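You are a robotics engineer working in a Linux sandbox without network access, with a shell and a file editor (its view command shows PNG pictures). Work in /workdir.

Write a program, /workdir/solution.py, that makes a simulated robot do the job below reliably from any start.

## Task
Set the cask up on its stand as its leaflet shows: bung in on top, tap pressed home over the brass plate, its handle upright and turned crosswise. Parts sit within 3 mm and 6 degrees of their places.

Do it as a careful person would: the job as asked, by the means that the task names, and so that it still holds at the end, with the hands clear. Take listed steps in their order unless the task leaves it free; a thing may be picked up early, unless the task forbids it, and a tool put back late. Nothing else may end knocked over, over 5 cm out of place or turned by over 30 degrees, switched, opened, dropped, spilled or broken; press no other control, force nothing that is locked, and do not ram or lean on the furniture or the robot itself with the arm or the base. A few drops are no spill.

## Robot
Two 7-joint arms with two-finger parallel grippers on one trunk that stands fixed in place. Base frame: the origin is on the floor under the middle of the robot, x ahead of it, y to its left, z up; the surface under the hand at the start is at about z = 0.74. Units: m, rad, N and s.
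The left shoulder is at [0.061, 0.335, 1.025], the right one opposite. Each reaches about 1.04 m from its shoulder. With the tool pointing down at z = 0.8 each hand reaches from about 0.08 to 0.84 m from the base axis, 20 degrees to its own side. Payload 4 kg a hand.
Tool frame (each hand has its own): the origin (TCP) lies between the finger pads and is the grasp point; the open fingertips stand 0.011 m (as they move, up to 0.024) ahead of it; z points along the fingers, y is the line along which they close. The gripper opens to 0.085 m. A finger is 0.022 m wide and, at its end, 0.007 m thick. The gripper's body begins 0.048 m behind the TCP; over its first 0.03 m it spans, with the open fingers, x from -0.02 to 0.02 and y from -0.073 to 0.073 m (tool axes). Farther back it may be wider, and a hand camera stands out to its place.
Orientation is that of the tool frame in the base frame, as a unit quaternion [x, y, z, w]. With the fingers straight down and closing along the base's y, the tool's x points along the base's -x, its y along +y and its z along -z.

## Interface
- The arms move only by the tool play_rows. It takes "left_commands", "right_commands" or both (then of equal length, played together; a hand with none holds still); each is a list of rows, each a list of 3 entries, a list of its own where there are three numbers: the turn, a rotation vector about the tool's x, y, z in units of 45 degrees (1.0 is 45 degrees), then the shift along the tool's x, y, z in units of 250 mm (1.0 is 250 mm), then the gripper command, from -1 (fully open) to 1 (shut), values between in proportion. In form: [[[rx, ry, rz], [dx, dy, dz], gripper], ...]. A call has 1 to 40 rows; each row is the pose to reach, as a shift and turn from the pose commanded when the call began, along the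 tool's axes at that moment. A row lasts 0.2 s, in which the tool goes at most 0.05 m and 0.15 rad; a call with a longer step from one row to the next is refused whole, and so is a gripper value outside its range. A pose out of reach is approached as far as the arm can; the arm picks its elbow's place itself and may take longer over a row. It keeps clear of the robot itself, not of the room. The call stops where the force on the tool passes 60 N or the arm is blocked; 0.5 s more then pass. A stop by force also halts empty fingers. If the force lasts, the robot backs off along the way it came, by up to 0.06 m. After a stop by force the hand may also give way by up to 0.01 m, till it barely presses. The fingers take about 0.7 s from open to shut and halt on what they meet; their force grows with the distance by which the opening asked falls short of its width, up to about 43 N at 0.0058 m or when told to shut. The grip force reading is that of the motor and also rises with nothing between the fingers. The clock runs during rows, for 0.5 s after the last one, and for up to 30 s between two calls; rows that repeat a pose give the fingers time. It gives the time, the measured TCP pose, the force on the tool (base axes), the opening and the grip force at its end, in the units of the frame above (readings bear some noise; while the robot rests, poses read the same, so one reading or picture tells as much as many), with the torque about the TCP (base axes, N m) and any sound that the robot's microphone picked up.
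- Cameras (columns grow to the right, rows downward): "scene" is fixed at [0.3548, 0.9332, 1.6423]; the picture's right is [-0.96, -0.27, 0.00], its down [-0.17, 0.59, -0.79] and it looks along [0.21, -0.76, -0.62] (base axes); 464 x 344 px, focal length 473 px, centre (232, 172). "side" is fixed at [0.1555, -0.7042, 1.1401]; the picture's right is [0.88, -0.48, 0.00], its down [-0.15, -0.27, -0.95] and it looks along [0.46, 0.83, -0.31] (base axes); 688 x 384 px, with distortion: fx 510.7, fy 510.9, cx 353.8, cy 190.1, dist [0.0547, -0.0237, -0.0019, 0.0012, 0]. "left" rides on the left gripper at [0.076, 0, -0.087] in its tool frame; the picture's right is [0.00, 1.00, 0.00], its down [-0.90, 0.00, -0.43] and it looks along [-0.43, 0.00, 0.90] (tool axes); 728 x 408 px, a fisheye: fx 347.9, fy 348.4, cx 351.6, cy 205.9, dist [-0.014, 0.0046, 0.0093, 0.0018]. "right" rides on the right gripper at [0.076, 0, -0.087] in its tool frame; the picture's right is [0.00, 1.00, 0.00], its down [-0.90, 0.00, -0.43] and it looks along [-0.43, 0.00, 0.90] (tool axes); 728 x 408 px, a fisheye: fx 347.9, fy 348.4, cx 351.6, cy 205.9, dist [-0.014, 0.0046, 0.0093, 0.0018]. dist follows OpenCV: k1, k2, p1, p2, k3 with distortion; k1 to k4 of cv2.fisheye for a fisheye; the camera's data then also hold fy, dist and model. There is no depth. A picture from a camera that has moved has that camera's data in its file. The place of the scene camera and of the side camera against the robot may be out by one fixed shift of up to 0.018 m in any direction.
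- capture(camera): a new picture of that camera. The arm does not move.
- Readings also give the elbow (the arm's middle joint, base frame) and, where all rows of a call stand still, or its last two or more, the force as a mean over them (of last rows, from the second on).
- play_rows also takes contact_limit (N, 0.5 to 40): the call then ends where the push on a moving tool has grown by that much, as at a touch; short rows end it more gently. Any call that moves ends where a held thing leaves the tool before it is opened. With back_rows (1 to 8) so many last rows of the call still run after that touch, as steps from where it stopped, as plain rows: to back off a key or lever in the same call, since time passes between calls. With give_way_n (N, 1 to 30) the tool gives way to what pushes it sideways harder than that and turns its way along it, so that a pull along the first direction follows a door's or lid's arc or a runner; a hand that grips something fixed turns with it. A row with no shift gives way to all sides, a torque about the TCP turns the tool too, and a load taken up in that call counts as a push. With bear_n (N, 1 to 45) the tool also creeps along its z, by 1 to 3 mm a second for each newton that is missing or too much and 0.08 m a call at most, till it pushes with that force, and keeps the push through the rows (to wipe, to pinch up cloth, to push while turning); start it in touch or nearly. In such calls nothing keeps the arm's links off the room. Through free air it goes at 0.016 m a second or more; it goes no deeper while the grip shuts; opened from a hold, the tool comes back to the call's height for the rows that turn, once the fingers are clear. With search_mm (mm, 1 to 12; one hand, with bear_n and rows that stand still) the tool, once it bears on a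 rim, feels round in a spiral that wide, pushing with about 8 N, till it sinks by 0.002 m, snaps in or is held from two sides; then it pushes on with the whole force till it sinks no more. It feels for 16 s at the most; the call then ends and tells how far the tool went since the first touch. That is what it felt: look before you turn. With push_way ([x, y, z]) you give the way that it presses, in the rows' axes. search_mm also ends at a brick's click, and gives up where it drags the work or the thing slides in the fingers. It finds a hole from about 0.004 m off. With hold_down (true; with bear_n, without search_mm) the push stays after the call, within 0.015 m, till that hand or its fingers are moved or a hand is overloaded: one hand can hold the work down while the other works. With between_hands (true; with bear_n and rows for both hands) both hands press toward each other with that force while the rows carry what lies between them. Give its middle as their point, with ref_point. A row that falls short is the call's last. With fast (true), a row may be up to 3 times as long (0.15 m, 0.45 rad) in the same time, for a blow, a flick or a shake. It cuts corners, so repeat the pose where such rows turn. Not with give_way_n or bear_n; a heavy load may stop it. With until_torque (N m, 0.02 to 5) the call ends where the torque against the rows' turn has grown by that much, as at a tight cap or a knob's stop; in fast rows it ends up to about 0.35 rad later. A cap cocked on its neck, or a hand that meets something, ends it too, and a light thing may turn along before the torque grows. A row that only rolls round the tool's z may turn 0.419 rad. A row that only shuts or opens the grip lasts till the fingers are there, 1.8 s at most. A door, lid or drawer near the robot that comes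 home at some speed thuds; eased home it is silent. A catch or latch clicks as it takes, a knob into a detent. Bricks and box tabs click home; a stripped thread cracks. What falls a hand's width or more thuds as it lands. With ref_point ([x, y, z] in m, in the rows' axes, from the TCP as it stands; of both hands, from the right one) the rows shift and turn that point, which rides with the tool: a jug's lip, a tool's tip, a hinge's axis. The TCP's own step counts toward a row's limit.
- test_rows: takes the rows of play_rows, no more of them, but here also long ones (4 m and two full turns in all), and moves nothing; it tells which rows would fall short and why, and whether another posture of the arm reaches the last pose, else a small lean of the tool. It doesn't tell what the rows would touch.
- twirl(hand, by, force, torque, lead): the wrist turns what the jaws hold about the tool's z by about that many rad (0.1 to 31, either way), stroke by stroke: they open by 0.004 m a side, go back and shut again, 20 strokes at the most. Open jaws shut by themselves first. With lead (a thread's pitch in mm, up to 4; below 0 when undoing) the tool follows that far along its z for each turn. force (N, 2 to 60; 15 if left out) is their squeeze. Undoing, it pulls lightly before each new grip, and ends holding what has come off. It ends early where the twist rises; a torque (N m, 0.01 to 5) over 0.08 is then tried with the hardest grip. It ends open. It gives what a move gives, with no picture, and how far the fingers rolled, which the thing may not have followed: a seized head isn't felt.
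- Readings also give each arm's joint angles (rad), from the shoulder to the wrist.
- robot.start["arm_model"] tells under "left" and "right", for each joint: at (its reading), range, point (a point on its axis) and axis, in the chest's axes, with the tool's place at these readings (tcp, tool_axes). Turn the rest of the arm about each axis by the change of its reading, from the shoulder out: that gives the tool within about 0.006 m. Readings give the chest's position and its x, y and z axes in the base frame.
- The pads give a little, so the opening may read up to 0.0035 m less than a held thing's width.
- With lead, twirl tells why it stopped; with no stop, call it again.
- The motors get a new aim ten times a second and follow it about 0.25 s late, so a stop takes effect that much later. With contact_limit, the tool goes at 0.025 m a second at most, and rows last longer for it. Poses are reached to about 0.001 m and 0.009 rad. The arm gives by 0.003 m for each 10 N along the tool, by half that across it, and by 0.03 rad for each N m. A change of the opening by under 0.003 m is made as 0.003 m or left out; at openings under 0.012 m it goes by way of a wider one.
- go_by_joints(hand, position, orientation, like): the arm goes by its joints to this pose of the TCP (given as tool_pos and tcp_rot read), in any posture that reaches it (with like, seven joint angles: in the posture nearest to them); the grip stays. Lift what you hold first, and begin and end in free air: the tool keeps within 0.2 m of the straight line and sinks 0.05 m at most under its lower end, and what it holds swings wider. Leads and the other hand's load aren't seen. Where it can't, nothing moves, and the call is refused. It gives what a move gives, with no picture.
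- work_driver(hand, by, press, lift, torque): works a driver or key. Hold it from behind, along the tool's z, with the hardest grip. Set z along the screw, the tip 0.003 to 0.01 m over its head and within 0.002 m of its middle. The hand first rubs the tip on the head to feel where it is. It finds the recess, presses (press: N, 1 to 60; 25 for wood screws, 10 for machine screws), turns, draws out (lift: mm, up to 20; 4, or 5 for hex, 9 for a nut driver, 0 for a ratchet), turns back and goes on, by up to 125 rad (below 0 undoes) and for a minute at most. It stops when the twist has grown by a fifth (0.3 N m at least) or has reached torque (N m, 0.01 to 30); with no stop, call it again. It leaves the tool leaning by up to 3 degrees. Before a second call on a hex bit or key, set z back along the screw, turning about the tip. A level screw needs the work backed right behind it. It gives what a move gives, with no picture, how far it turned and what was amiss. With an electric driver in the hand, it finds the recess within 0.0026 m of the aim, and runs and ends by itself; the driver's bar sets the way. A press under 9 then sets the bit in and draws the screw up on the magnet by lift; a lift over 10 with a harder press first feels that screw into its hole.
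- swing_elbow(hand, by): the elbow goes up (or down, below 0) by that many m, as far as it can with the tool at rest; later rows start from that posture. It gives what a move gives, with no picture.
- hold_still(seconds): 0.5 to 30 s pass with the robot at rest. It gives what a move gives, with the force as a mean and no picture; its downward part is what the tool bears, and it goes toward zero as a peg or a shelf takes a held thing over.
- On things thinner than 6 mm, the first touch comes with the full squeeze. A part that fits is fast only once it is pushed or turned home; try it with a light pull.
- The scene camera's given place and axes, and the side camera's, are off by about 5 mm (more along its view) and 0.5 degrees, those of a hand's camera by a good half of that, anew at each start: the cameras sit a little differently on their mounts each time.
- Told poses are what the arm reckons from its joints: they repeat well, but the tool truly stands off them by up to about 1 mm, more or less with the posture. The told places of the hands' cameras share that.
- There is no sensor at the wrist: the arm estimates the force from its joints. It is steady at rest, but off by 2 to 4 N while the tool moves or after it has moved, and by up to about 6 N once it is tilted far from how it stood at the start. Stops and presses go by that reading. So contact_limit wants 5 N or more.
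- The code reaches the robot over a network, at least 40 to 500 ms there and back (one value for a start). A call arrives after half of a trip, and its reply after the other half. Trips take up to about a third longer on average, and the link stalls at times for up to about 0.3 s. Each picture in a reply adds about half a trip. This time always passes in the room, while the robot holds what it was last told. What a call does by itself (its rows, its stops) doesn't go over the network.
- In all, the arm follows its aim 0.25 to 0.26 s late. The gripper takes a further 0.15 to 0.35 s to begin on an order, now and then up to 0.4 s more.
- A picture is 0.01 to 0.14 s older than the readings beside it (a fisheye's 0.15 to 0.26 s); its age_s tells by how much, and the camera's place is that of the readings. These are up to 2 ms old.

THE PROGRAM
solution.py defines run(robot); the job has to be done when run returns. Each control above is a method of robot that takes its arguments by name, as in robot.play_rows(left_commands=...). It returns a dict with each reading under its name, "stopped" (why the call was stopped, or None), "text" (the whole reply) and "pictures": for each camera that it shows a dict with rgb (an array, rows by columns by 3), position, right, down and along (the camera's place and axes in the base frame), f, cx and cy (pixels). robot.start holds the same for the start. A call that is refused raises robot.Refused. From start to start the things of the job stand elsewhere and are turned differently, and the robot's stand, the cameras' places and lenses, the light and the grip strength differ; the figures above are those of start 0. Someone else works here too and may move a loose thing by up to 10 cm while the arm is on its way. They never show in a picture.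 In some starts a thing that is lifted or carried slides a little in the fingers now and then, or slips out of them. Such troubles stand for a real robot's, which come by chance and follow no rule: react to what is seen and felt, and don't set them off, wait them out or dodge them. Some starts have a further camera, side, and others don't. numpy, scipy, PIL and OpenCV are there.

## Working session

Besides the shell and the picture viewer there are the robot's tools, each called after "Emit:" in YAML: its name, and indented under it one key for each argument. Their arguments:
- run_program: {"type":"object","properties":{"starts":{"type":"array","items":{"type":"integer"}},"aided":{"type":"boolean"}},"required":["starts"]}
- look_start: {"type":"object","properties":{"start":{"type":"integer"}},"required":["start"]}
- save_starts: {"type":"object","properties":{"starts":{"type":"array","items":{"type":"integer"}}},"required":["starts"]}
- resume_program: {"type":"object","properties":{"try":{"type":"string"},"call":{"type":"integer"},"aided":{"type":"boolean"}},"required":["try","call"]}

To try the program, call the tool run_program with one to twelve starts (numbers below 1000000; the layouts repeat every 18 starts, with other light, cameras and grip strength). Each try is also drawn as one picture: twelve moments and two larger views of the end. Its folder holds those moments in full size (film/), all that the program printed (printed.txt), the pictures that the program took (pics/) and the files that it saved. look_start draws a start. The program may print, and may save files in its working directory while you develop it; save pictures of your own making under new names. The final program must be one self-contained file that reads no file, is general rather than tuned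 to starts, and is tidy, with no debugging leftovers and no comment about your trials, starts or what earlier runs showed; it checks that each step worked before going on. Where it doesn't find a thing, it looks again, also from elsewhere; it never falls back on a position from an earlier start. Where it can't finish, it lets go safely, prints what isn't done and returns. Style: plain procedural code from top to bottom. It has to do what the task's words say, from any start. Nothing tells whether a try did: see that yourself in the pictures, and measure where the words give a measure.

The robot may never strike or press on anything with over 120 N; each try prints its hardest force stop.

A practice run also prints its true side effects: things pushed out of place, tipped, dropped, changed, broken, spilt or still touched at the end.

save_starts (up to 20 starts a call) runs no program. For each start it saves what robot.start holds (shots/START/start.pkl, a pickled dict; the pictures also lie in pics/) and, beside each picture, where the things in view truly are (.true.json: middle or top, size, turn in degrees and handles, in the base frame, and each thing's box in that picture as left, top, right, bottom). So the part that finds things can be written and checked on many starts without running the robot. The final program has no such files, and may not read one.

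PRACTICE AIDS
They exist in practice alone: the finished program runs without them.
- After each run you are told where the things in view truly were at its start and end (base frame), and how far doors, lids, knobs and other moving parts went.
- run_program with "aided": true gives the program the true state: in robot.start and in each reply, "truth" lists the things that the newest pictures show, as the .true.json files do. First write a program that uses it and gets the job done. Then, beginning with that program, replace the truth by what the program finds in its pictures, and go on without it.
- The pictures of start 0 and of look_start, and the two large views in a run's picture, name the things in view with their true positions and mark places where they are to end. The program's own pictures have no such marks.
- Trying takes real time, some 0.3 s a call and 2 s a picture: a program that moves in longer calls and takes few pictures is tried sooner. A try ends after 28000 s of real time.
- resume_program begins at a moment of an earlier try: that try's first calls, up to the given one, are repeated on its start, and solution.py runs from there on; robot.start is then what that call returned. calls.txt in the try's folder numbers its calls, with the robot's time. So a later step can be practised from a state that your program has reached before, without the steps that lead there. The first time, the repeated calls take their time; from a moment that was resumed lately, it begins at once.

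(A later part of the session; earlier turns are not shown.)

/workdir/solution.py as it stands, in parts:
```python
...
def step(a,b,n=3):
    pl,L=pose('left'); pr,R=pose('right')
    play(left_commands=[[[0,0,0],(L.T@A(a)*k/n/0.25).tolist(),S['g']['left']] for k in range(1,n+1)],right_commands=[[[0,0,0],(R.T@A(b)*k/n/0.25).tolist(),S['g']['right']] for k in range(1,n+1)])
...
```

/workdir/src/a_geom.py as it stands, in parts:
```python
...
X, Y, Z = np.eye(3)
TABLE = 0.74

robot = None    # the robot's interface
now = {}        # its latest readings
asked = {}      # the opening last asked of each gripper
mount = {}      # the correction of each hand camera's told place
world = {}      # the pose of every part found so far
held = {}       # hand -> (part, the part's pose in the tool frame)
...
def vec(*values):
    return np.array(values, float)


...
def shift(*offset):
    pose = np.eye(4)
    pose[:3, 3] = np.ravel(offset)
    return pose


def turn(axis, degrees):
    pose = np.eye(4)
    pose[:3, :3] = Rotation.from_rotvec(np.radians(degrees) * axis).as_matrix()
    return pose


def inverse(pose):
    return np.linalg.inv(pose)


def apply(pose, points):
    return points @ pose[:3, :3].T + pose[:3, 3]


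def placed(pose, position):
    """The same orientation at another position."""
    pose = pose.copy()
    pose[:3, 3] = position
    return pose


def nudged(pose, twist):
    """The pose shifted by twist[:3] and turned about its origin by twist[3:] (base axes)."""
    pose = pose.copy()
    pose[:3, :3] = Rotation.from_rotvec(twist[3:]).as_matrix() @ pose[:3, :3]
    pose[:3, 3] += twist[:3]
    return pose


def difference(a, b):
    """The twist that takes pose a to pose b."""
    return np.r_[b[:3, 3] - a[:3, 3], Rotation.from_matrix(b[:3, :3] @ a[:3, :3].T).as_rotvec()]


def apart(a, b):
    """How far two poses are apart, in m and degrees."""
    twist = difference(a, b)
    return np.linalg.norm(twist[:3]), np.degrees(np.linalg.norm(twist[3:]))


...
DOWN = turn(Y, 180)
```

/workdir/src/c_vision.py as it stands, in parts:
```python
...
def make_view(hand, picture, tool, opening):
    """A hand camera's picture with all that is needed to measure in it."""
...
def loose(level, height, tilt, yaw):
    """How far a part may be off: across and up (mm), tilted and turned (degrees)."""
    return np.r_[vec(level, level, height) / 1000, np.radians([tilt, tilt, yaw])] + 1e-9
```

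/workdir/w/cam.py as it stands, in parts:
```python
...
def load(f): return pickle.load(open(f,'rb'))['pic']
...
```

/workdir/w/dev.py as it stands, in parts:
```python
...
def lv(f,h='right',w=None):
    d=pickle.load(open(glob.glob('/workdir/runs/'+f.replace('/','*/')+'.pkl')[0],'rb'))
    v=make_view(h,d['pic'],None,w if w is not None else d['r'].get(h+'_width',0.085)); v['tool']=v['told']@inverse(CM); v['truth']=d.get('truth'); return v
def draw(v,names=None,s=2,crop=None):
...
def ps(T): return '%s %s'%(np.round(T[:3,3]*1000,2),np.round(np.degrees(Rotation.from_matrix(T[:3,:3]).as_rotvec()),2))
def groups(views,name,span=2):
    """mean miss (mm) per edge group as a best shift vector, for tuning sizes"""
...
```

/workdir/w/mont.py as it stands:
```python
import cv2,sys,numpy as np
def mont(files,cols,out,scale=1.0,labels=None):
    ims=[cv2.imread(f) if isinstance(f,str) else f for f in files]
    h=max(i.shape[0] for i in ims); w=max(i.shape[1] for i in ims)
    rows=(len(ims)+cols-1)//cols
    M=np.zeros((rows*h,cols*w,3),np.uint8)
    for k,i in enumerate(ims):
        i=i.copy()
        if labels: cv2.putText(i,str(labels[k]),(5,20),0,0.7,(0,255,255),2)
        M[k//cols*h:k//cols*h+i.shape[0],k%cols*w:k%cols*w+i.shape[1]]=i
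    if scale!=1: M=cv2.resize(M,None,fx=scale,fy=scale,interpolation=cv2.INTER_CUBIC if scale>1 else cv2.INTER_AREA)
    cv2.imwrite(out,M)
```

```bash
cd /workdir; cat > w/t2.py <<'E'
exec(open('/workdir/w/dev.py').read())
mount.update(pickle.load(open('/workdir/w/mount7.pkl','rb')))
print(json.dumps(json.load(open('shots/7/pics/000_scene.true.json')))[:2500])
V=[lv('003/pl%d'%i) for i in range(5)]+[lv('002/cradle0'),lv('003/c0_a',w=0.04),lv('002/tap0'),lv('002/bung0'),lv('002/handle0')]
B=shift(0.509,0.05,0.745)
world['board']=B; world['plinth']=shift(0.5095,0.0495,0.759)
world['far cradle']=B@shift(0.105,-0.2,0.036); world['near cradle']=B@shift(0.03,-0.2,0.036)
world['cask']=B@shift(0,0.22,0.058); world['tap']=B@shift(-0.089,-0.16,0.016)
world['handle']=shift(0.554,-0.23,0.775)@turn(Z,157-90); world['bung']=shift(0.345,-0.153,0.765)
for n in world:
    print(n,fit(V,{n:loose(3,1,1,3)},spans=(4,3,2,2)),ps(world[n])); groups(V,n)
mont([draw(V[5],crop=('near cradle',120),s=3),draw(V[7],crop=('tap',120),s=3),draw(V[8],crop=('bung',60),s=6),draw(V[9],crop=('handle',60),s=6)],2,'/workdir/w/m1.png',scale=0.9)
E
python3 w/t2.py
```

```text
{"time_s": 0.0, "things": [{"name": "cask cradle", "centre": [0.539, -0.15, 0.781], "size": [0.1, 0.012, 0.062], "yaw": -90.0, "tilt": 0, "foot_top_z": [0.75, 0.812], "box": [188, 123, 220, 167]}, {"name": "cask cradle", "centre": [0.614, -0.15, 0.781], "size": [0.1, 0.012, 0.062], "yaw": -90.0, "tilt": 0, "foot_top_z": [0.75, 0.812], "box": [164, 109, 197, 152]}, {"name": "small oak cask", "centre": [0.509, 0.27, 0.803], "size": [0.106, 0.106, 0.15], "yaw": -90.0, "tilt": 90, "foot_top_z": [0.75, 0.856], "box": [23, 232, 116, 307]}, {"name": "tap handle", "centre": [0.554, -0.23, 0.775], "size": [0.036, 0.013, 0.05], "yaw": 157.0, "tilt":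 0, "foot_top_z": [0.75, 0.8], "box": [216, 113, 227, 132]}, {"name": "wooden bung", "centre": [0.345, -0.153, 0.765], "size": [0.032, 0.032, 0.03], "yaw": 37.0, "tilt": 0, "foot_top_z": [0.75, 0.78], "box": [265, 180, 280, 196]}, {"name": "wooden cask tap", "centre": [0.42, -0.11, 0.761], "size": [0.022, 0.022, 0.058], "yaw": -90.0, "tilt": 90, "foot_top_z": [0.75, 0.772], "box": [222, 177, 247, 197]}, {"name": "cask plinth", "centre": [0.509, 0.05, 0.759], "size": [0.14, 0.21, 0.018], "yaw": -90.0, "tilt": 0, "foot_top_z": [0.75, 0.768], "box": [98, 166, 213, 263]}, {"name": "cask work board", "centre": [0.509, 0.05, 0.756], "size": [0.77, 0.33, 0.032], "yaw": -90.0, "tilt": 0, "foot_top_z": [0.74, 0.772], "box": [0, 90, 315, 330]}, {"name": "cask leaflet", "centre": [0.842, -0.033, 0.873], "size": [0.42, 0.193, 0.265], "yaw": -81.0, "tilt": 0, "foot_top_z": [0.74, 1.005], "box": [14, 0, 164, 200]}]}
board {'board': np.float32(0.8306886)} [510.04  49.32 743.51] [0.02 0.23 0.12]
   e [   0. -385.    5.] n 118 dxyz,dr [0.   0.9  0.85 0.  ] rms 0.53
   e [165.   0.   5.] n 248 dxyz,dr [ 0.21  0.   -0.48  0.  ] rms 0.75
   e [-165.    0.    5.] n 172 dxyz,dr [0.03 0.   0.04 0.  ] rms 0.65
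plinth {'plinth': np.float32(0.8825939)} [509.3   49.55 758.7 ] [-0.21  0.12  0.12]
   e [-0. 70.  9.] n 190 dxyz,dr [-0.    0.07  0.3   0.  ] rms 0.57
   e [ -0. -70.   9.] n 217 dxyz,dr [-0.   -0.04  0.13  0.  ] rms 0.48
   e [ -0. -70.  -9.] n 96 dxyz,dr [-0.   -0.25  1.19  0.  ] rms 0.59
   e [105.   0.   9.] n 123 dxyz,dr [ 0.06 -0.   -0.28  0.  ] rms 0.76
   e [-105.    0.    9.] n 103 dxyz,dr [ 0.25 -0.   -0.54  0.  ] rms 0.41
   e [-105.    0.   -9.] n 33 dxyz,dr [-0.45  0.    0.69  0.  ] rms 0.26
   e [-76.   -0.    9.2] n 244 dxyz,dr [-0.04 -0.09  0.22  0.07] rms 0.47
   e [63.6  0.   9. ] n 191 dxyz,dr [-0.1  -0.   -0.35  0.  ] rms 0.81
   e [76.4  0.   9. ] n 186 dxyz,dr [ 0.4   0.   -0.71  0.  ] rms 0.74
   e [-16.4   0.    9. ] n 206 dxyz,dr [-0.09 -0.   -0.55  0.  ] rms 0.73
   e [-3.6  0.   9. ] n 205 dxyz,dr [ 0.1  -0.   -0.79  0.  ] rms 0.70
far cradle {'far cradle': np.float32(0.77542347)} [ 615.19 -150.61  779.51] [-0.13 -0.28  0.35]
   e [ -6. -50.   0.] n 90 dxyz,dr [ 0.45 -0.06  0.    0.  ] rms 0.68
   e [ -6.  -0. -31.] n 55 dxyz,dr [ 0.23 -0.    0.15  0.  ] rms 0.74
   e [ -0.  50. -31.] n 22 dxyz,dr [ 0.   -0.3   1.05  0.  ] rms 0.45
   e [ 6. 50. -0.] n 68 dxyz,dr [-0.06 -0.49  0.    0.  ] rms 0.44
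   e [-6. 50. -0.] n 117 dxyz,dr [0.14 0.24 0.   0.  ] rms 1.02
   e [-0. 50. 31.] n 28 dxyz,dr [ 0.   -0.1   1.11  0.  ] rms 0.60
   e [-0.  42.9 31. ] n 22 dxyz,dr [0.   0.76 0.62 0.  ] rms 0.50
   e [ -0.  -42.9  31. ] n 16 dxyz,dr [ 0.  -0.7  1.6  0. ] rms 1.31
   e [ -0. -50.  31.] n 22 dxyz,dr [0.   0.26 0.97 0.  ] rms 0.68
near cradle {'near cradle': np.float32(0.70404273)} [ 540.07 -150.66  779.32] [ 0.23 -0.08  0.19]
   e [  6. -50.   0.] n 29 dxyz,dr [ 0.13  1.1  -0.    0.  ] rms 0.55
   e [ -6. -50.   0.] n 79 dxyz,dr [0.34 0.05 0.   0.  ] rms 0.95
   e [  6.  -0. -31.] n 17 dxyz,dr [-0.27  0.    0.46  0.  ] rms 0.77
   e [ -6.  -0. -31.] n 56 dxyz,dr [-0.31  0.    1.3   0.  ] rms 0.73
   e [ -0.  50. -31.] n 24 dxyz,dr [ 0.   -0.7   0.98  0.  ] rms 0.15
   e [ 6. 50. -0.] n 88 dxyz,dr [-0.18 -0.07  0.    0.  ] rms 0.65
   e [-6. 50. -0.] n 141 dxyz,dr [0.19 0.04 0.   0.  ] rms 1.03
   e [-0. 50. 31.] n 33 dxyz,dr [ 0.   -0.01  0.99  0.  ] rms 0.71
   e [-0.  42.9 31. ] n 23 dxyz,dr [0.   0.87 0.61 0.  ] rms 0.94
   e [ -0.  -42.9  31. ] n 20 dxyz,dr [0.   0.04 2.34 0.  ] rms 0.38
   e [ -0. -50.  31.] n 23 dxyz,dr [0.   0.06 0.36 0.  ] rms 1.34
cask {'cask': np.float32(0.6421193)} [508.49 268.79 803.79] [-2.97  0.77  1.56]
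   e [25. -0.  0.] n 68 dxyz,dr [-1.81  0.4   0.45  1.43] rms 0.43
   e [35. -0.  0.] n 69 dxyz,dr [-1.87  0.49  0.51  1.97] rms 0.35
   e [63. -0.  0.] n 64 dxyz,dr [-1.38  0.17  0.53  1.23] rms 0.44
   e [75. -0.  0.] n 64 dxyz,dr [-0.61  0.17  0.11  1.14] rms 0.51
   e [-25.  -0.   0.] n 69 dxyz,dr [-0.19 -0.53  0.35  0.95] rms 0.50
   e [-35.  -0.   0.] n 70 dxyz,dr [-0.14 -0.38  0.42  0.69] rms 0.50
   e [-63.  -0.   0.] n 54 dxyz,dr [ 0.14 -0.13 -0.27 -0.02] rms 0.52
   e [-75.  -0.   0.] n 44 dxyz,dr [ 0.23 -0.    0.15 -0.02] rms 0.46
   e [-75.   0.   0.] n 11 dxyz,dr [-0.38  0.1   0.07  0.04] rms 1.18
   e [ 0.  -0.  52.4] n 93 dxyz,dr [ 0.   -0.58  0.94  0.25] rms 0.68
   e [-70.  -0.   0.] n 27 dxyz,dr [ 0.22 -0.32 -0.35  0.66] rms 0.83
   s (np.float64(-3.885780586188048e-18), np.float64(0.0503376)) n 137 dxyz,dr [ 0.69  0.31 -0.71  0.56] rms 1.28
tap {'tap': np.float32(0.7801721)} [ 420.99 -110.74  760.7 ] [-0.33 -0.19 -0.66]
   e [-10.  11.  11.] n 70 dxyz,dr [0.   0.08 0.35 0.  ] rms 0.54
   e [-10.  11. -11.] n 38 dxyz,dr [ 0.   -0.83  0.14  0.  ] rms 0.71
   e [-10. -11.  11.] n 80 dxyz,dr [0.   0.02 0.22 0.  ] rms 0.47
   e [-10. -11. -11.] n 12 dxyz,dr [-0.    0.08  0.01  0.  ] rms 0.52
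   e [ 9.  0. 11.] n 45 dxyz,dr [ 0.69 -0.   -0.41  0.  ] rms 0.74
   e [-29.   0.  11.] n 39 dxyz,dr [-0.17  0.   -0.3   0.  ] rms 0.62
   e [  9.   0. -11.] n 15 dxyz,dr [ 0.   -0.   -0.19  0.  ] rms 0.86
   e [-29.   0. -11.] n 14 dxyz,dr [-0.45  0.    0.13  0.  ] rms 0.33
   e [ 9. 11.  0.] n 38 dxyz,dr [ 0.3  -0.65  0.    0.  ] rms 0.98
   e [  9. -11.   0.] n 26 dxyz,dr [0.39 0.05 0.   0.  ] rms 0.95
   e [-29.  11.   0.] n 27 dxyz,dr [-0.07 -0.   -0.    0.  ] rms 0.34
   e [-29. -11.   0.] n 14 dxyz,dr [ 0.65  0.33 -0.    0.  ] rms 0.43
   e [-9.5 -0.  11. ] n 138 dxyz,dr [ 0.29 -0.03 -0.5  -0.17] rms 0.43
   e [28. -0.  0.] n 73 dxyz,dr [-0.79  0.25 -0.04 -0.23] rms 0.72
   s (np.float64(0.019), np.float64(0.0065)) n 107 dxyz,dr [ 0.    0.36  0.77 -0.  ] rms 0.78
handle {'handle': np.float32(0.78989416)} [ 555.39 -230.66  775.05] [-0.78  0.01 64.93]
   e [-0. 16.  9.] n 16 dxyz,dr [0.   0.36 0.63 0.  ] rms 0.91
   e [ -0. -16.  23.] n 15 dxyz,dr [-0.    0.69 -0.02  0.  ] rms 0.34
   e [ 4.5  0.  23. ] n 16 dxyz,dr [0.18 0.   0.05 0.  ] rms 0.51
   e [-4.5  0.  23. ] n 49 dxyz,dr [-0.4  -0.   -1.12  0.  ] rms 0.55
   e [4.5 0.  9. ] n 52 dxyz,dr [-0.3   0.    0.06  0.  ] rms 0.51
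   e [-4.5  0.   9. ] n 23 dxyz,dr [ 0.68 -0.   -0.02  0.  ] rms 0.98
   e [ 4.5 16.  16. ] n 13 dxyz,dr [ 0.46  0.16 -0.    0.  ] rms 0.51
   e [  4.5 -16.   16. ] n 28 dxyz,dr [-0.43 -0.3   0.    0.  ] rms 0.46
   e [-4.5 16.  16. ] n 19 dxyz,dr [-0.6  -1.13  0.    0.  ] rms 0.32
   e [ -0.   -0.  -23.5] n 33 dxyz,dr [-0.17  0.3  -0.14 -0.21] rms 0.74
   s (np.float64(-0.009), np.float64(0.004499999999999999)) n 90 dxyz,dr [ 0.11 -0.37  0.   -0.01] rms 0.83
bung {'bung': np.float32(0.6377043)} [ 345.73 -153.86  763.94] [-0.31  0.71 -0.  ]
   e [-0. -0. 13.] n 106 dxyz,dr [ 0.12  0.09  0.63 -0.43] rms 0.44
   e [-0. -0.  1.] n 102 dxyz,dr [-0.03  0.01 -0.03  0.31] rms 0.91
   e [ -0.  -0. -14.] n 40 dxyz,dr [-0.34 -0.43  0.4  -0.7 ] rms 0.85
   s (np.float64(0.006999999999999999), np.float64(0.016)) n 59 dxyz,dr [ 0.31 -0.01  0.   -0.09] rms 0.49
   s (np.float64(-0.008), np.float64(0.01)) n 9 dxyz,dr [ 0.15  0.02 -0.    0.13] rms 0.80
```

View /workdir/w/m1.png

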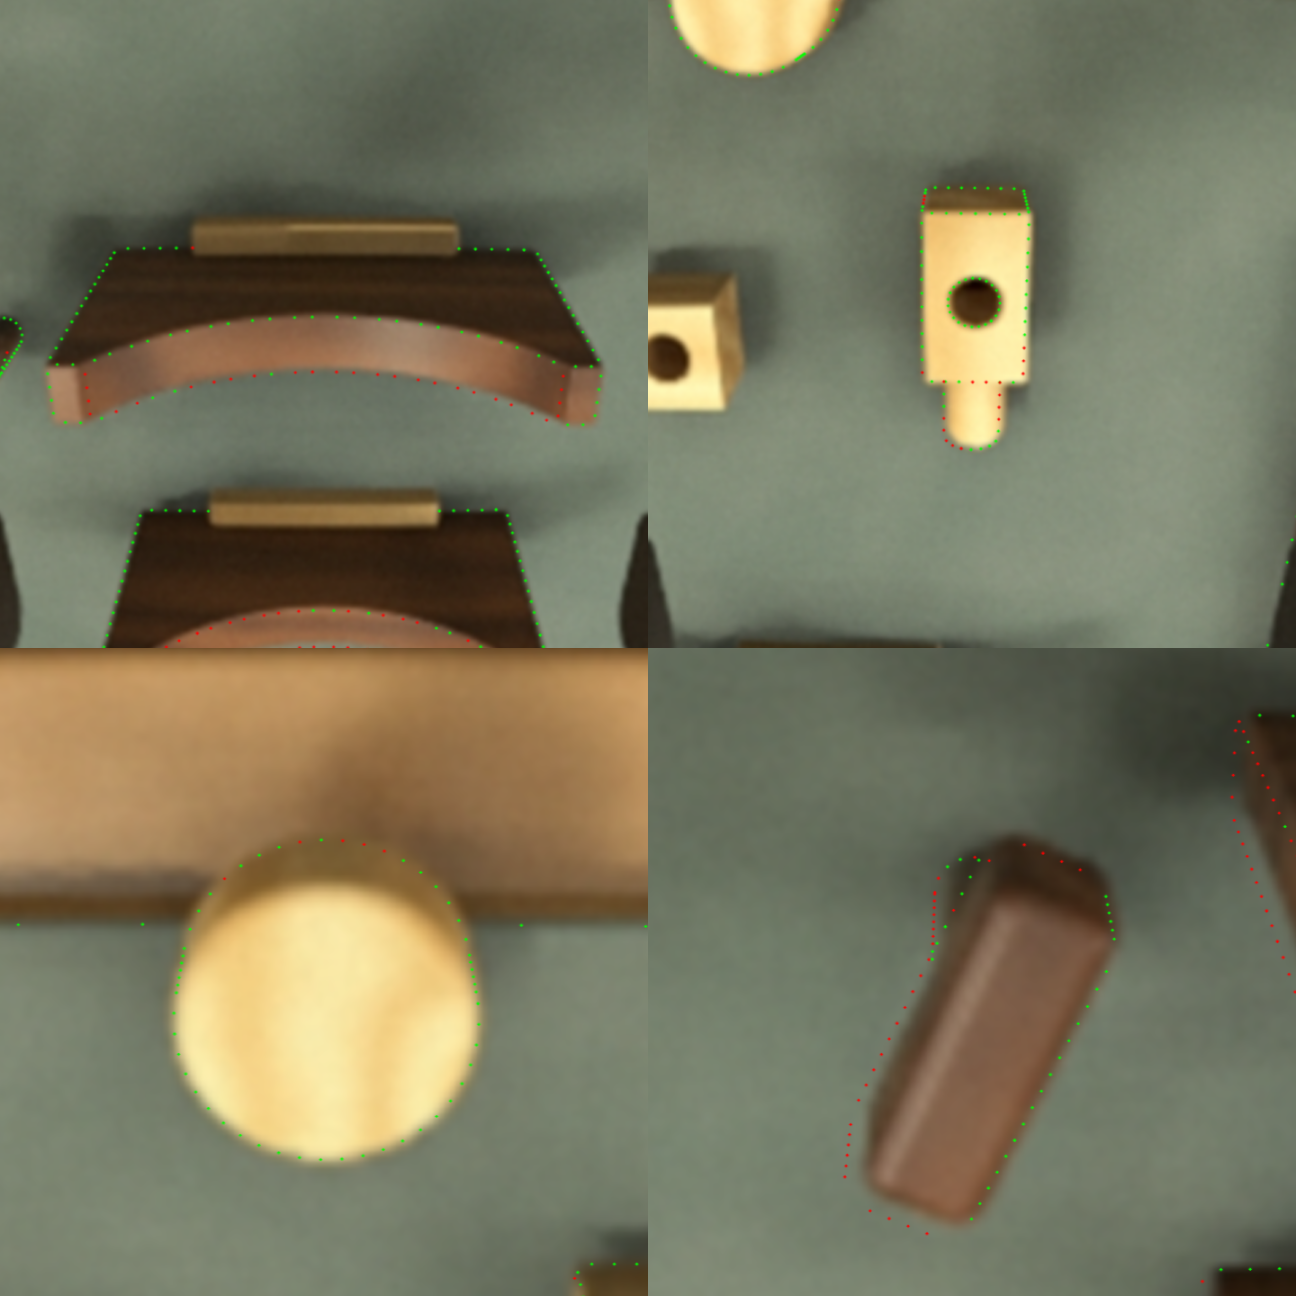

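```bash
cd /workdir; python3 -c "
import sys; sys.path.insert(0,'w')
from mont import mont
mont(['shots/%d/pics/000_right.png'%i for i in range(18)],3,'w/m1.png',scale=0.62,labels=range(18))
import pickle,numpy as np
M=pickle.load(open('shots/7/start.pkl','rb'))['arm_model']
for h in M: print(h,{k:v for k,v in M[h].items()} if isinstance(M[h],dict) else M[h])
import json
for i in range(18):
    T={}
    for c in('scene','left','right'):
        for t in json.load(open('shots/%d/pics/000_%s.true.json'%(i,c)))['things']: T[t['name']]=t
    B=np.array(T['cask plinth']['centre'])
    s=pickle.load(open('shots/%d/start.pkl'%i,'rb'))
    print(i,B[:2],[(n.split()[-1],np.round((np.array(T[n]['centre'])-B)*1000).astype(int).tolist(),T[n]['yaw'],T[n]['tilt']) for n in('tap handle','wooden bung') if n in T],np.round(s['left_tool_pos'],2),np.round(s['right_tool_pos'],2))
"
```

```text
left {'at': [-0.27524, 0.5407, -0.89692, 1.46451, 0.42569, 1.33954, 2.49338], 'range': [[-3.05433, 3.05433], [-2.19911, 2.19911], [-3.05433, 3.05433], [0.03491, 2.53073], [-3.05433, 3.05433], [-2.04204, 2.04204], [-3.05433, 3.05433]], 'point': [[0.06, 0.33, -0.1284], [0.0585, 0.3352, 0.0], [0.161, 0.3707, 0.1804], [0.2622, 0.3952, 0.3633], [0.4209, 0.2676, 0.3182], [0.5029, 0.2051, 0.294], [0.5029, 0.2049, 0.1266]], 'axis': [[0.0, 0.0, -1.0], [-0.2718, 0.9624, 0.0], [0.4954, 0.1399, 0.8573], [0.4751, 0.7826, -0.4022], [0.7757, -0.5883, -0.2285], [0.6043, 0.7968, -0.0002], [0.0005, -0.0006, -1.0]], 'slides': [False, False, False, False, False, False, False], 'tcp': [0.503, 0.2048, -0.0155], 'tool_axes': [[-1.0, 0.0007, -0.0005], [0.0007, 1.0, -0.0006], [0.0005, -0.0006, -1.0]]}
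right {'at': [-0.26843, 0.5702, -0.92066, 1.47131, 0.45902, 1.32558, 2.4562], 'range': [[-3.05433, 3.05433], [-2.19911, 2.19911], [-3.05433, 3.05433], [0.03491, 2.53073], [-3.05433, 3.05433], [-2.04204, 2.04204], [-3.05433, 3.05433]], 'point': [[0.06, -0.33, -0.1284], [0.0586, -0.3352, 0.0], [0.1664, -0.3715, 0.1771], [0.2728, -0.3967, 0.3569], [0.4261, -0.2637, 0.3093], [0.5055, -0.1984, 0.2837], [0.5056, -0.1982, 0.1163]], 'axis': [[0.0, 0.0, 1.0], [0.2652, 0.9642, 0.0], [-0.5205, 0.1432, -0.8418], [-0.4855, 0.7613, 0.4297], [-0.7506, -0.615, 0.2416], [-0.6338, 0.7735, -0.0002], [-0.001, -0.0006, 1.0]], 'slides': [False, False, False, False, False, False, False], 'tcp': [0.5058, -0.1981, -0.0258], 'tool_axes': [[-1.0, -0.0012, -0.001], [-0.0012, 1.0, 0.0006], [0.001, 0.0006, -1.0]]}
0 [0.559 0.   ] [('handle', [-138, 30, 16], -105.0, 0), ('bung', [44, -286, 6], 48.0, 0)] [0.44 0.12 1.04] [ 0.41 -0.2   1.08]
1 [0.459 0.   ] [('handle', [19, -320, 16], -168.0, 0), ('bung', [13, -116, 6], -151.0, 0)] [0.49 0.23 1.03] [ 0.49 -0.24  1.05]
2 [0.459 0.05 ] [('handle', [-62, -395, 6], 135.0, 0), ('bung', [-13, -310, 6], 144.0, 0)] [0.49 0.22 1.06] [ 0.51 -0.19  1.01]
3 [0.509 0.05 ] [('handle', [34, -352, 16], -5.0, 0), ('bung', [87, -320, 6], 85.0, 0)] [0.49 0.23 1.02] [ 0.42 -0.19  1.07]
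4 [0.559 0.   ] [('handle', [173, -173, 6], -171.0, 0), ('bung', [-40, -279, 6], -152.0, 0)] [0.45 0.09 1.03] [ 0.49 -0.24  1.  ]
5 [0.459 0.05 ] [('handle', [148, -280, -3], -87.0, 90), ('bung', [-118, -328, 6], -14.0, 0)] [0.51 0.19 0.99] [ 0.42 -0.18  1.07]
6 [0.559 0.   ] [('handle', [-106, -258, 16], -153.0, 0), ('bung', [-142, -205, 6], -74.0, 0)] [0.44 0.14 1.06] [ 0.46 -0.29  1.03]
7 [0.509 0.05 ] [('handle', [45, -280, 16], 157.0, 0), ('bung', [-164, -203, 6], 37.0, 0)] [0.5  0.21 1.01] [ 0.51 -0.2   1.  ]
8 [0.459 0.1  ] [('handle', [135, -39, 16], 59.0, 0), ('bung', [99, -303, 6], 123.0, 0)] [0.5  0.22 1.06] [ 0.52 -0.14  0.99]
9 [ 0.459 -0.05 ] [('handle', [-145, -17, 16], -109.0, 0), ('bung', [146, -174, 6], -53.0, 0)] [0.53 0.12 1.  ] [ 0.52 -0.3   1.  ]
10 [0.559 0.15 ] [('handle', [13, -319, 16], 127.0, 0), ('bung', [-123, -324, 6], 91.0, 0)] [0.47 0.28 1.06] [ 0.45 -0.11  1.06]
11 [0.409 0.   ] [('handle', [47, -345, 16], 94.0, 0), ('bung', [144, -231, 6], 73.0, 0)] [0.52 0.14 1.  ] [ 0.55 -0.31  1.  ]
12 [0.459 0.1  ] [('handle', [-130, -270, 16], 121.0, 0), ('bung', [-78, -110, 6], -136.0, 0)] [0.47 0.27 1.05] [ 0.52 -0.17  1.03]
13 [0.559 0.05 ] [('handle', [70, -284, 16], -56.0, 0), ('bung', [105, -106, 6], 64.0, 0)] [0.42 0.18 1.08] [ 0.44 -0.13  1.06]
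14 [0.559 0.15 ] [('handle', [-144, -124, 16], 164.0, 0), ('bung', [-115, -353, 6], 86.0, 0)] [0.54 0.32 0.99] [ 0.53 -0.13  0.99]
15 [0.509 0.05 ] [('handle', [-78, 99, 16], 13.0, 0), ('bung', [-145, -343, 6], 118.0, 0)] [0.52 0.15 1.01] [ 0.46 -0.29  1.05]
16 [0.509 0.   ] [('handle', [-108, -93, 16], -176.0, 0), ('bung', [-149, 19, 6], -85.0, 0)] [0.48 0.25 1.04] [ 0.44 -0.14  1.09]
17 [0.559 0.15 ] [('handle', [-65, -377, 16], 125.0, 0), ('bung', [-14, -279, 6], 125.0, 0)] [0.52 0.35 1.01] [ 0.45 -0.09  1.07]
```

View /workdir/w/m1.png

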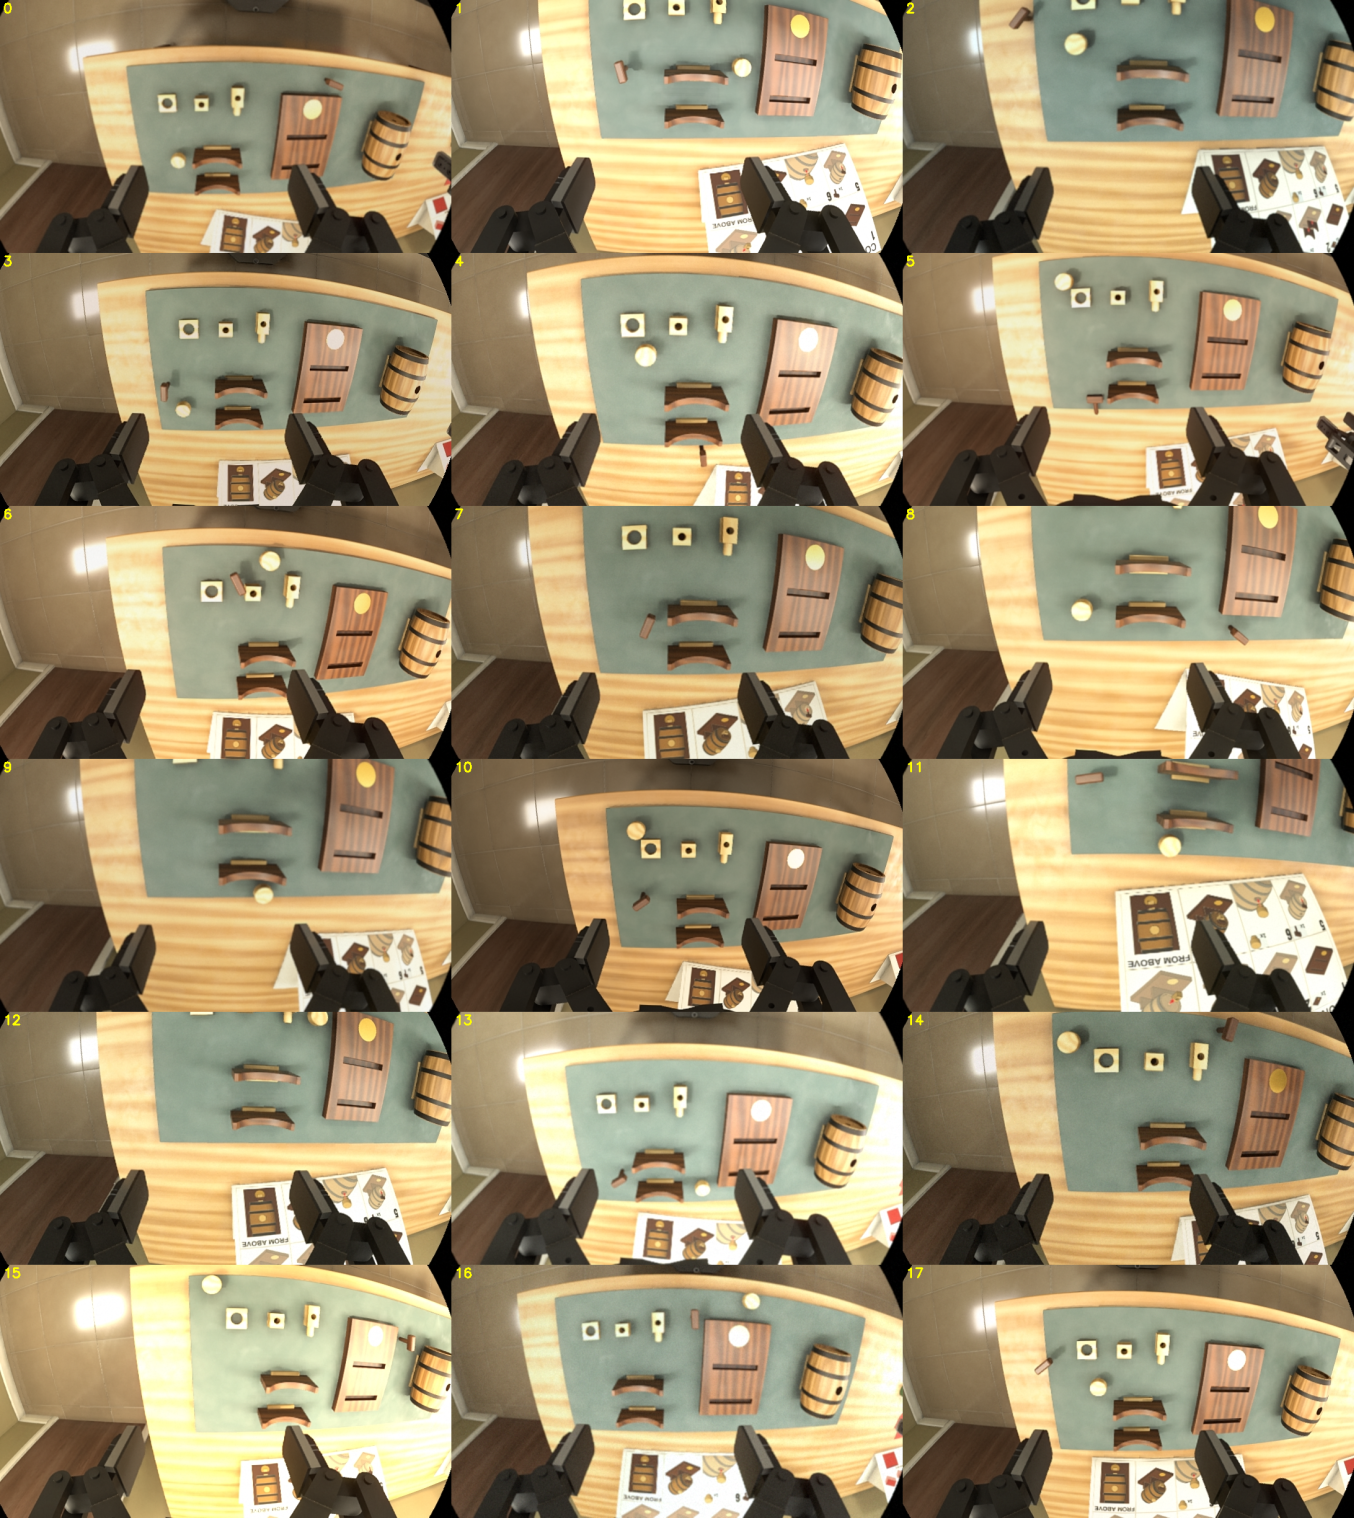

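```bash
cd /workdir; cat > src/e_motion.py <<'E'


# ---------------------------------------------------------------- moving

class Trouble(Exception):
    """A step did not go as it should."""


def note(reply):
    """Takes over a reply's readings; held parts ride with their hand."""
    now.update(reply)
    for hand, (name, grasp) in held.items():
        world[name] = tool(hand) @ grasp


def tool(hand):
    pose = shift(now[hand + '_tool_pos'])
    pose[:3, :3] = Rotation.from_quat(now[hand + '_tcp_rot']).as_matrix()
    return pose


def force(hand):
    return vec(*now[hand + '_wrist_force'])


def width(hand):
    return now[hand + '_width']


def wrist_angles(hand, pose):
    """A tool pose's yaw, counted within the range of that wrist, and its lean (a rotation vector)."""
    quaternion = Rotation.from_matrix((pose @ DOWN)[:3, :3]).as_quat()
    middle = 115 * SIDE[hand]
    yaw = (np.degrees(2 * np.arctan2(quaternion[2], quaternion[3])) - middle + 180) % 360 + middle - 180
    return yaw, Rotation.from_matrix((turn(Z, -yaw) @ pose @ DOWN)[:3, :3]).as_rotvec()


def between(hand, a, b, share):
    (yaw_a, lean_a), (yaw_b, lean_b) = wrist_angles(hand, a), wrist_angles(hand, b)
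    lean = nudged(DOWN, np.r_[0, 0, 0, lean_a + share * (lean_b - lean_a)])
    return placed(turn(Z, yaw_a + share * (yaw_b - yaw_a)) @ lean, a[:3, 3] + share * (b[:3, 3] - a[:3, 3]))


def stretch(hand, a, b, pace):
    """How many rows it takes from a to b, at pace m a row."""
    (yaw_a, lean_a), (yaw_b, lean_b) = wrist_angles(hand, a), wrist_angles(hand, b)
    angle = np.radians(abs(yaw_b - yaw_a)) + np.linalg.norm(lean_b - lean_a)
    return max(1, int(np.ceil(max(apart(a, b)[0] / pace, angle / min(0.14, 7 * pace)) - 1e-6)))


def as_rows(start, poses, opening):
    twists = [difference(np.eye(4), inverse(start) @ pose) for pose in poses]
    jaws = float(np.clip(1 - 2 * opening / WIDE, -1, 1))
    return [[(t[3:] / (np.pi / 4)).tolist(), (t[:3] / 0.25).tolist(), jaws] for t in twists]


def drive(ways, pace=0.04, rest=0):
    """Takes each hand's aim through its list of poses, both in step. Returns whether nothing stopped it."""
    rows = {hand: [] for hand in ways}
    for leg in range(max(map(len, ways.values()))):
        ends = {hand: (([aim[hand]] + way)[min(leg, len(way))], way[min(leg, len(way) - 1)])
                for hand, way in ways.items()}
        count = max(stretch(hand, a, b, pace) for hand, (a, b) in ends.items())
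        for hand, (a, b) in ends.items():
            rows[hand] += [between(hand, a, b, (k + 1) / count) for k in range(count)]
    rows = {hand: poses + poses[-1:] * rest for hand, poses in rows.items()}
    for first in range(0, max(map(len, rows.values())), 40):
        note(robot.play_rows(**{hand + '_commands': as_rows(aim[hand], poses[first:first + 40], asked[hand])
                                for hand, poses in rows.items()}))
        if now['stopped']:
            aim.update({hand: tool(hand) for hand in SIDE})
            return False
        aim.update({hand: poses[first:first + 40][-1] for hand, poses in rows.items()})
    return True


def move(hand, *poses, pace=0.04, rest=0):
    """Moves a hand through free air and checks that it arrives."""
    if not drive({hand: list(poses)}, pace, rest):
        raise Trouble('the %s arm was stopped: %s' % (hand, now['stopped']))
    off, angle = apart(tool(hand), poses[-1])
    if off > 0.006 or angle > 4:
        aim[hand] = tool(hand)
        raise Trouble('the %s hand did not reach its pose' % hand)


def settle(hand, pose, within=0.0003, tries=4):
    """Corrects a hand's aim till the hand is measured at the pose."""
    for _ in range(tries):
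        off, angle = apart(tool(hand), pose)
        if off < within and angle < 600 * within:
            break
        if not drive({hand: [nudged(aim[hand], difference(tool(hand), pose))]}, pace=0.005):
            raise Trouble('the %s arm was stopped: %s' % (hand, now['stopped']))


def jaws(hand, opening):
    asked[hand] = opening
    drive({hand: [aim[hand]]}, rest=3)


def reachable(hand, poses):
    """Whether the arm can follow these poses from where it is."""
    rows = []
    for a, b in zip([aim[hand]] + poses, poses):
        count = 1 + stretch(hand, a, b, 0.1) // 10
        rows += [between(hand, a, b, (k + 1) / count) for k in range(count)]
    try:
        return robot.test_rows(**{hand + '_commands': as_rows(aim[hand], rows, asked[hand])})
    except robot.Refused:
        return False


def look(hand):
    return make_view(hand, robot.capture(camera=hand)['pictures'][hand], tool(hand), width(hand))


def viewpoint(target, yaw, lean, away):
    """The tool pose from which its camera sees the target in the upper middle of the picture."""
    pose = turn(Z, yaw) @ turn(Y, -lean) @ DOWN
    return placed(pose, target - apply(pose, vec(0.076, 0, -0.087) + away * vec(-0.33, 0, 0.944)))
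E
python3 - <<'E'
import re
p='/workdir/src/a_geom.py'; s=open(p).read()
s=s.replace("TABLE = 0.74\n","TABLE = 0.74\nWIDE = 0.085\nSIDE = {'right': -1, 'left': 1}\n")
s=s.replace("asked = {} ","aim = {}        # the pose last asked of each hand\nasked = {} ")
open(p,'w').write(s)
E
cat > w/hook.py <<'E'


import pickle as _pk
_look=look; _n=[0]
def look(hand):
    r=robot.capture(camera=hand); p=r['pictures'][hand]
    _pk.dump({'pic':{k:(cv2.imencode('.png',v)[1] if k=='rgb' else v) for k,v in p.items()},'hand':hand,'tool':tool(hand),'w':width(hand),'truth':r.get('truth'),'world':dict(world),'mount':dict(mount),'held':dict(held),'clock':now['clock']},open('v%03d.pkl'%_n[0],'wb'))
    v=make_view(hand,p,tool(hand),width(hand)); v['truth']=r.get('truth'); v['n']=_n[0]; _n[0]+=1
    return v
def ps(T): return '%s %s'%(np.round(T[:3,3]*1000,1).tolist(),np.round(np.degrees(Rotation.from_matrix(T[:3,:3]).as_rotvec()),1).tolist())
def extra(r): return [l for l in r['text'].split('\n') if not l.startswith(('left_','right_','chest','clock'))]
E
cat > w/e4.py <<'E'
def run(r):
    global robot
    robot=r; note(r.start)
    for h in SIDE: aim[h]=tool(h); asked[h]=WIDE; mount[h]=np.eye(4)
    drive({'right':[shift(0.37,-0.14,1.09)@turn(Z,-5)@DOWN],'left':[shift(0.37,0.24,1.09)@turn(Z,5)@DOWN]},rest=2)
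    T={}
    for h in SIDE:
        for t in look(h)['truth']: T[t['name']]=t
    B=vec(*T['cask plinth']['centre']); B[2]=0.76
    def go(h,p):
        try: move(h,p,rest=2)
        except Trouble as e: print('TROUBLE',e,ps(p),ps(tool(h)),extra(now))
        look(h)
    if abs(B[0]-0.509)<0.01:
        for p in ([shift(0.5,-0.1,0.9)@DOWN],[shift(0.5,-0.1,0.9)@turn(Z,40)@DOWN],[shift(0.5,-0.1,0.9)@DOWN,shift(0.9,0.1,0.9)@DOWN]):
            t=reachable('right',p); print({k:v for k,v in t.items() if k!='pictures' and not k.startswith(('left_','right_','chest'))})
    drive({'left':[shift(0.35,0.5,1.1)@turn(Z,45)@DOWN]})
    for off,yaw,lean,d in (((-0.02,-0.24,0),-5,0,0.33),((0.02,-0.24,0),-90,0,0.33),((0.02,-0.22,0),-180,-15,0.33),((0,0,0),-170,-10,0.24),((0,0,0),-90,0,0.24),((0,0,0),-10,0,0.24)):
        go('right',viewpoint(B+off,yaw,lean,d))
    for n in ('tap handle','wooden bung','wooden cask tap'):
        if n in T:
            for yaw in (-30,-100,-170): go('right',viewpoint(vec(*T[n]['centre']),yaw,10 if yaw>-120 else 0,0.2))
    go('right',viewpoint(B+(0.06,-0.2,0.02),-60,10,0.2))
    go('right',shift(0.35,-0.45,1.1)@turn(Z,-45)@DOWN)
    for off,yaw,lean,d in (((0,0.12,0),10,10,0.3),((0,0.14,0),90,0,0.3),((0,0.12,0),170,-10,0.3),((0,0.22,0.04),60,20,0.2),((0,0.22,0.04),10,25,0.2)):
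        go('left',viewpoint(B+off,yaw,lean,d))
    print(now['clock'],extra(now))
E
cat > w/mk.sh <<'E'
#!/bin/bash
cd /workdir; cat src/[a-y]_*.py "$@" > solution.py; python3 -c "import ast;ast.parse(open('solution.py').read())"
E
chmod +x w/mk.sh; w/mk.sh w/hook.py w/e4.py
```

```text
(no output)
```

Emit:
run_program:
  starts: [15,4,5,11]
  aided: true

```text
start 15: the program ran to its end; ended at 95 s after 51 calls; force stops 0; side effects: none; picture: runs/013_start15/film.png
truly, at the start (base frame, m): cask cradle middle [0.539, -0.15, 0.781], turned -90.0 degrees; cask cradle middle [0.614, -0.15, 0.781], turned -90.0 degrees; small oak cask middle [0.509, 0.27, 0.803], turned -90.0 degrees; tap handle middle [0.431, 0.149, 0.775], turned 13.0 degrees; wooden bung middle [0.364, -0.293, 0.765], turned 118.0 degrees; wooden cask tap middle [0.42, -0.11, 0.761], turned -90.0 degrees; cask plinth middle [0.509, 0.05, 0.759], turned -90.0 degrees; cask work board middle [0.509, 0.05, 0.756], turned -90.0 degrees; cask leaflet middle [0.856, -0.012, 0.873], turned -88.0 degrees
truly, at the end (base frame, m): cask cradle middle [0.539, -0.15, 0.781], turned -90.0 degrees; cask cradle middle [0.614, -0.15, 0.781], turned -90.0 degrees; small oak cask middle [0.509, 0.27, 0.803], turned -90.0 degrees; tap handle middle [0.431, 0.149, 0.775], turned 13.0 degrees; wooden bung middle [0.364, -0.293, 0.765], turned 118.0 degrees; wooden cask tap middle [0.42, -0.11, 0.761], turned -90.0 degrees; cask plinth middle [0.509, 0.05, 0.759], turned -90.0 degrees; cask work board middle [0.509, 0.05, 0.756], turned -90.0 degrees
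'yaw': -90.0, 'tilt': 0, 'foot_top_z': [0.75, 0.812]}, {'name': 'small oak cask', 'centre': [0.509, 0.27, 0.803], 'size': [0.106, 0.106, 0.15], 'yaw': -90.0, 'tilt': 90, 'foot_top_z': [0.75, 0.856]}, {'name': 'tap handle', 'centre': [0.431, 0.149, 0.775], 'size': [0.036, 0.013, 0.05], 'yaw': 13.0, 'tilt': 0, 'foot_top_z': [0.75, 0.8]}, {'name': 'wooden bung', 'centre': [0.364, -0.293, 0.765], 'size': [0.032, 0.032, 0.03], 'yaw': 118.0, 'tilt': 0, 'foot_top_z': [0.75, 0.78]}, {'name': 'wooden cask tap', 'centre': [0.42, -0.11, 0.761], 'size': [0.022, 0.022, 0.058], 'yaw': -90.0, 'tilt': 90, 'foot_top_z': [0.75, 0.772]}, {'name': 'cask plinth', 'centre': [0.509, 0.05, 0.759], 'size': [0.14, 0.21, 0.018], 'yaw': -90.0, 'tilt': 0, 'foot_top_z': [0.75, 0.768]}, {'name': 'cask work board', 'centre': [0.509, 0.05, 0.756], 'size': [0.77, 0.33, 0.032], 'yaw': -90.0, 'tilt': 0, 'foot_top_z': [0.74, 0.772]}]}
{'stopped': None, 'text': 'right hand would fall short: row 2 (row 2: joint 4 at its end (1 is at the shoulder); short by 0.231 m and 0.0 rad; no clear posture reaches the last pose from here)', 'right hand would fall short': 'row 2 (row 2: joint 4 at its end (1 is at the shoulder); short by 0.231 m and 0.0 rad; no clear posture reaches the last pose from here)', 'truth': [{'name': 'cask cradle', 'centre': [0.539, -0.15, 0.781], 'size': [0.1, 0.012, 0.062], 'yaw': -90.0, 'tilt': 0, 'foot_top_z': [0.75, 0.812]}, {'name': 'cask cradle', 'centre': [0.614, -0.15, 0.781], 'size': [0.1, 0.012, 0.062], 'yaw': -90.0, 'tilt': 0, 'foot_top_z': [0.75, 0.812]}, {'name': 'small oak cask', 'centre': [0.509, 0.27, 0.803], 'size': [0.106, 0.106, 0.15], 'yaw': -90.0, 'tilt': 90, 'foot_top_z': [0.75, 0.856]}, {'name': 'tap handle', 'centre': [0.431, 0.149, 0.775], 'size': [0.036, 0.013, 0.05],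 'yaw': 13.0, 'tilt': 0, 'foot_top_z': [0.75, 0.8]}, {'name': 'wooden bung', 'centre': [0.364, -0.293, 0.765], 'size': [0.032, 0.032, 0.03], 'yaw': 118.0, 'tilt': 0, 'foot_top_z': [0.75, 0.78]}, {'name': 'wooden cask tap', 'centre': [0.42, -0.11, 0.761], 'size': [0.022, 0.022, 0.058], 'yaw': -90.0, 'tilt': 90, 'foot_top_z': [0.75, 0.772]}, {'name': 'cask plinth', 'centre': [0.509, 0.05, 0.759], 'size': [0.14, 0.21, 0.018], 'yaw': -90.0, 'tilt': 0, 'foot_top_z': [0.75, 0.768]}, {'name': 'cask work board', 'centre': [0.509, 0.05, 0.756], 'size': [0.77, 0.33, 0.032], 'yaw': -90.0, 'tilt': 0, 'foot_top_z': [0.74, 0.772]}]}
94.2 ["left joints allow a turn about the tool's z of: [1.571, -6.283]"]

start 4: the program ran to its end; ended at 91 s after 48 calls; force stops 0; side effects: none; picture: runs/013_start4/film.png
truly, at the start (base frame, m): cask cradle middle [0.589, -0.2, 0.781], turned -90.0 degrees; cask cradle middle [0.664, -0.2, 0.781], turned -90.0 degrees; small oak cask middle [0.559, 0.22, 0.803], turned -90.0 degrees; tap handle middle [0.732, -0.173, 0.765], turned -171.0 degrees; wooden bung middle [0.519, -0.279, 0.765], turned -152.0 degrees; wooden cask tap middle [0.47, -0.16, 0.761], turned -90.0 degrees; cask plinth middle [0.559, 0.0, 0.759], turned -90.0 degrees; cask work board middle [0.559, 0.0, 0.756], turned -90.0 degrees
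truly, at the end (base frame, m): cask cradle middle [0.589, -0.2, 0.781], turned -90.0 degrees; cask cradle middle [0.664, -0.2, 0.781], turned -90.0 degrees; small oak cask middle [0.559, 0.22, 0.803], turned -90.0 degrees; tap handle middle [0.732, -0.173, 0.765], turned -171.0 degrees; wooden bung middle [0.519, -0.279, 0.765], turned -152.0 degrees; wooden cask tap middle [0.47, -0.16, 0.761], turned -90.0 degrees; cask plinth middle [0.559, 0.0, 0.759], turned -90.0 degrees; cask work board middle [0.559, 0.0, 0.756], turned -90.0 degrees; cask leaflet middle [0.932, 0.055, 0.873], turned -102.0 degrees
90.1 ["left joints allow a turn about the tool's z of: [1.396, -6.283]"]

start 5: the program ran to its end; ended at 79 s after 48 calls; force stops 0; side effects: none; picture: runs/013_start5/film.png
truly, at the start (base frame, m): cask cradle middle [0.489, -0.15, 0.781], turned -90.0 degrees; cask cradle middle [0.564, -0.15, 0.781], turned -90.0 degrees; small oak cask middle [0.459, 0.27, 0.803], turned -90.0 degrees; tap handle middle [0.607, -0.23, 0.756], turned -87.0 degrees; wooden bung middle [0.341, -0.278, 0.765], turned -14.0 degrees; wooden cask tap middle [0.37, -0.11, 0.761], turned -90.0 degrees; cask plinth middle [0.459, 0.05, 0.759], turned -90.0 degrees; cask work board middle [0.459, 0.05, 0.756], turned -90.0 degrees; cask leaflet middle [0.828, 0.113, 0.873], turned -85.0 degrees
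truly, at the end (base frame, m): cask cradle middle [0.489, -0.15, 0.781], turned -90.0 degrees; cask cradle middle [0.564, -0.15, 0.781], turned -90.0 degrees; small oak cask middle [0.537, 0.268, 0.803], turned -93.0 degrees; tap handle middle [0.607, -0.23, 0.756], turned -87.0 degrees; wooden bung middle [0.341, -0.278, 0.765], turned -14.0 degrees; wooden cask tap middle [0.37, -0.11, 0.761], turned -90.0 degrees; cask plinth middle [0.459, 0.05, 0.759], turned -90.0 degrees; cask work board middle [0.459, 0.05, 0.756], turned -90.0 degrees; cask leaflet middle [0.828, 0.113, 0.873], turned -85.0 degrees
78.6 ["left joints allow a turn about the tool's z of: [1.571, -6.283]"]

start 11: the program ran to its end; ended at 82 s after 48 calls; force stops 0; side effects: none; picture: runs/013_start11/film.png
truly, at the start (base frame, m): cask cradle middle [0.439, -0.2, 0.781], turned -90.0 degrees; cask cradle middle [0.514, -0.2, 0.781], turned -90.0 degrees; small oak cask middle [0.409, 0.22, 0.803], turned -90.0 degrees; tap handle middle [0.456, -0.345, 0.775], turned 94.0 degrees; wooden bung middle [0.553, -0.231, 0.765], turned 73.0 degrees; wooden cask tap middle [0.32, -0.16, 0.761], turned -90.0 degrees; cask plinth middle [0.409, 0.0, 0.759], turned -90.0 degrees; cask leaflet middle [0.718, -0.095, 0.873], turned -84.0 degrees; cask work board middle [0.409, 0.0, 0.756], turned -90.0 degrees
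truly, at the end (base frame, m): cask cradle middle [0.439, -0.2, 0.781], turned -90.0 degrees; cask cradle middle [0.514, -0.2, 0.781], turned -90.0 degrees; small oak cask middle [0.409, 0.22, 0.803], turned -90.0 degrees; tap handle middle [0.456, -0.345, 0.775], turned 94.0 degrees; wooden bung middle [0.553, -0.231, 0.765], turned 73.0 degrees; wooden cask tap middle [0.32, -0.16, 0.761], turned -90.0 degrees; cask plinth middle [0.409, 0.0, 0.759], turned -90.0 degrees; cask work board middle [0.409, 0.0, 0.756], turned -90.0 degrees
81.7 ["left joints allow a turn about the tool's z of: [1.92, -6.283]"]
```

```bash
ls /workdir/runs
```

```text
002_start7
003_start7
004_start7
005_start7
006_start7
007_start7
008_start7
009_start7
010_start7
011_start7
012_start7
013_start11
013_start15
013_start4
013_start5
```

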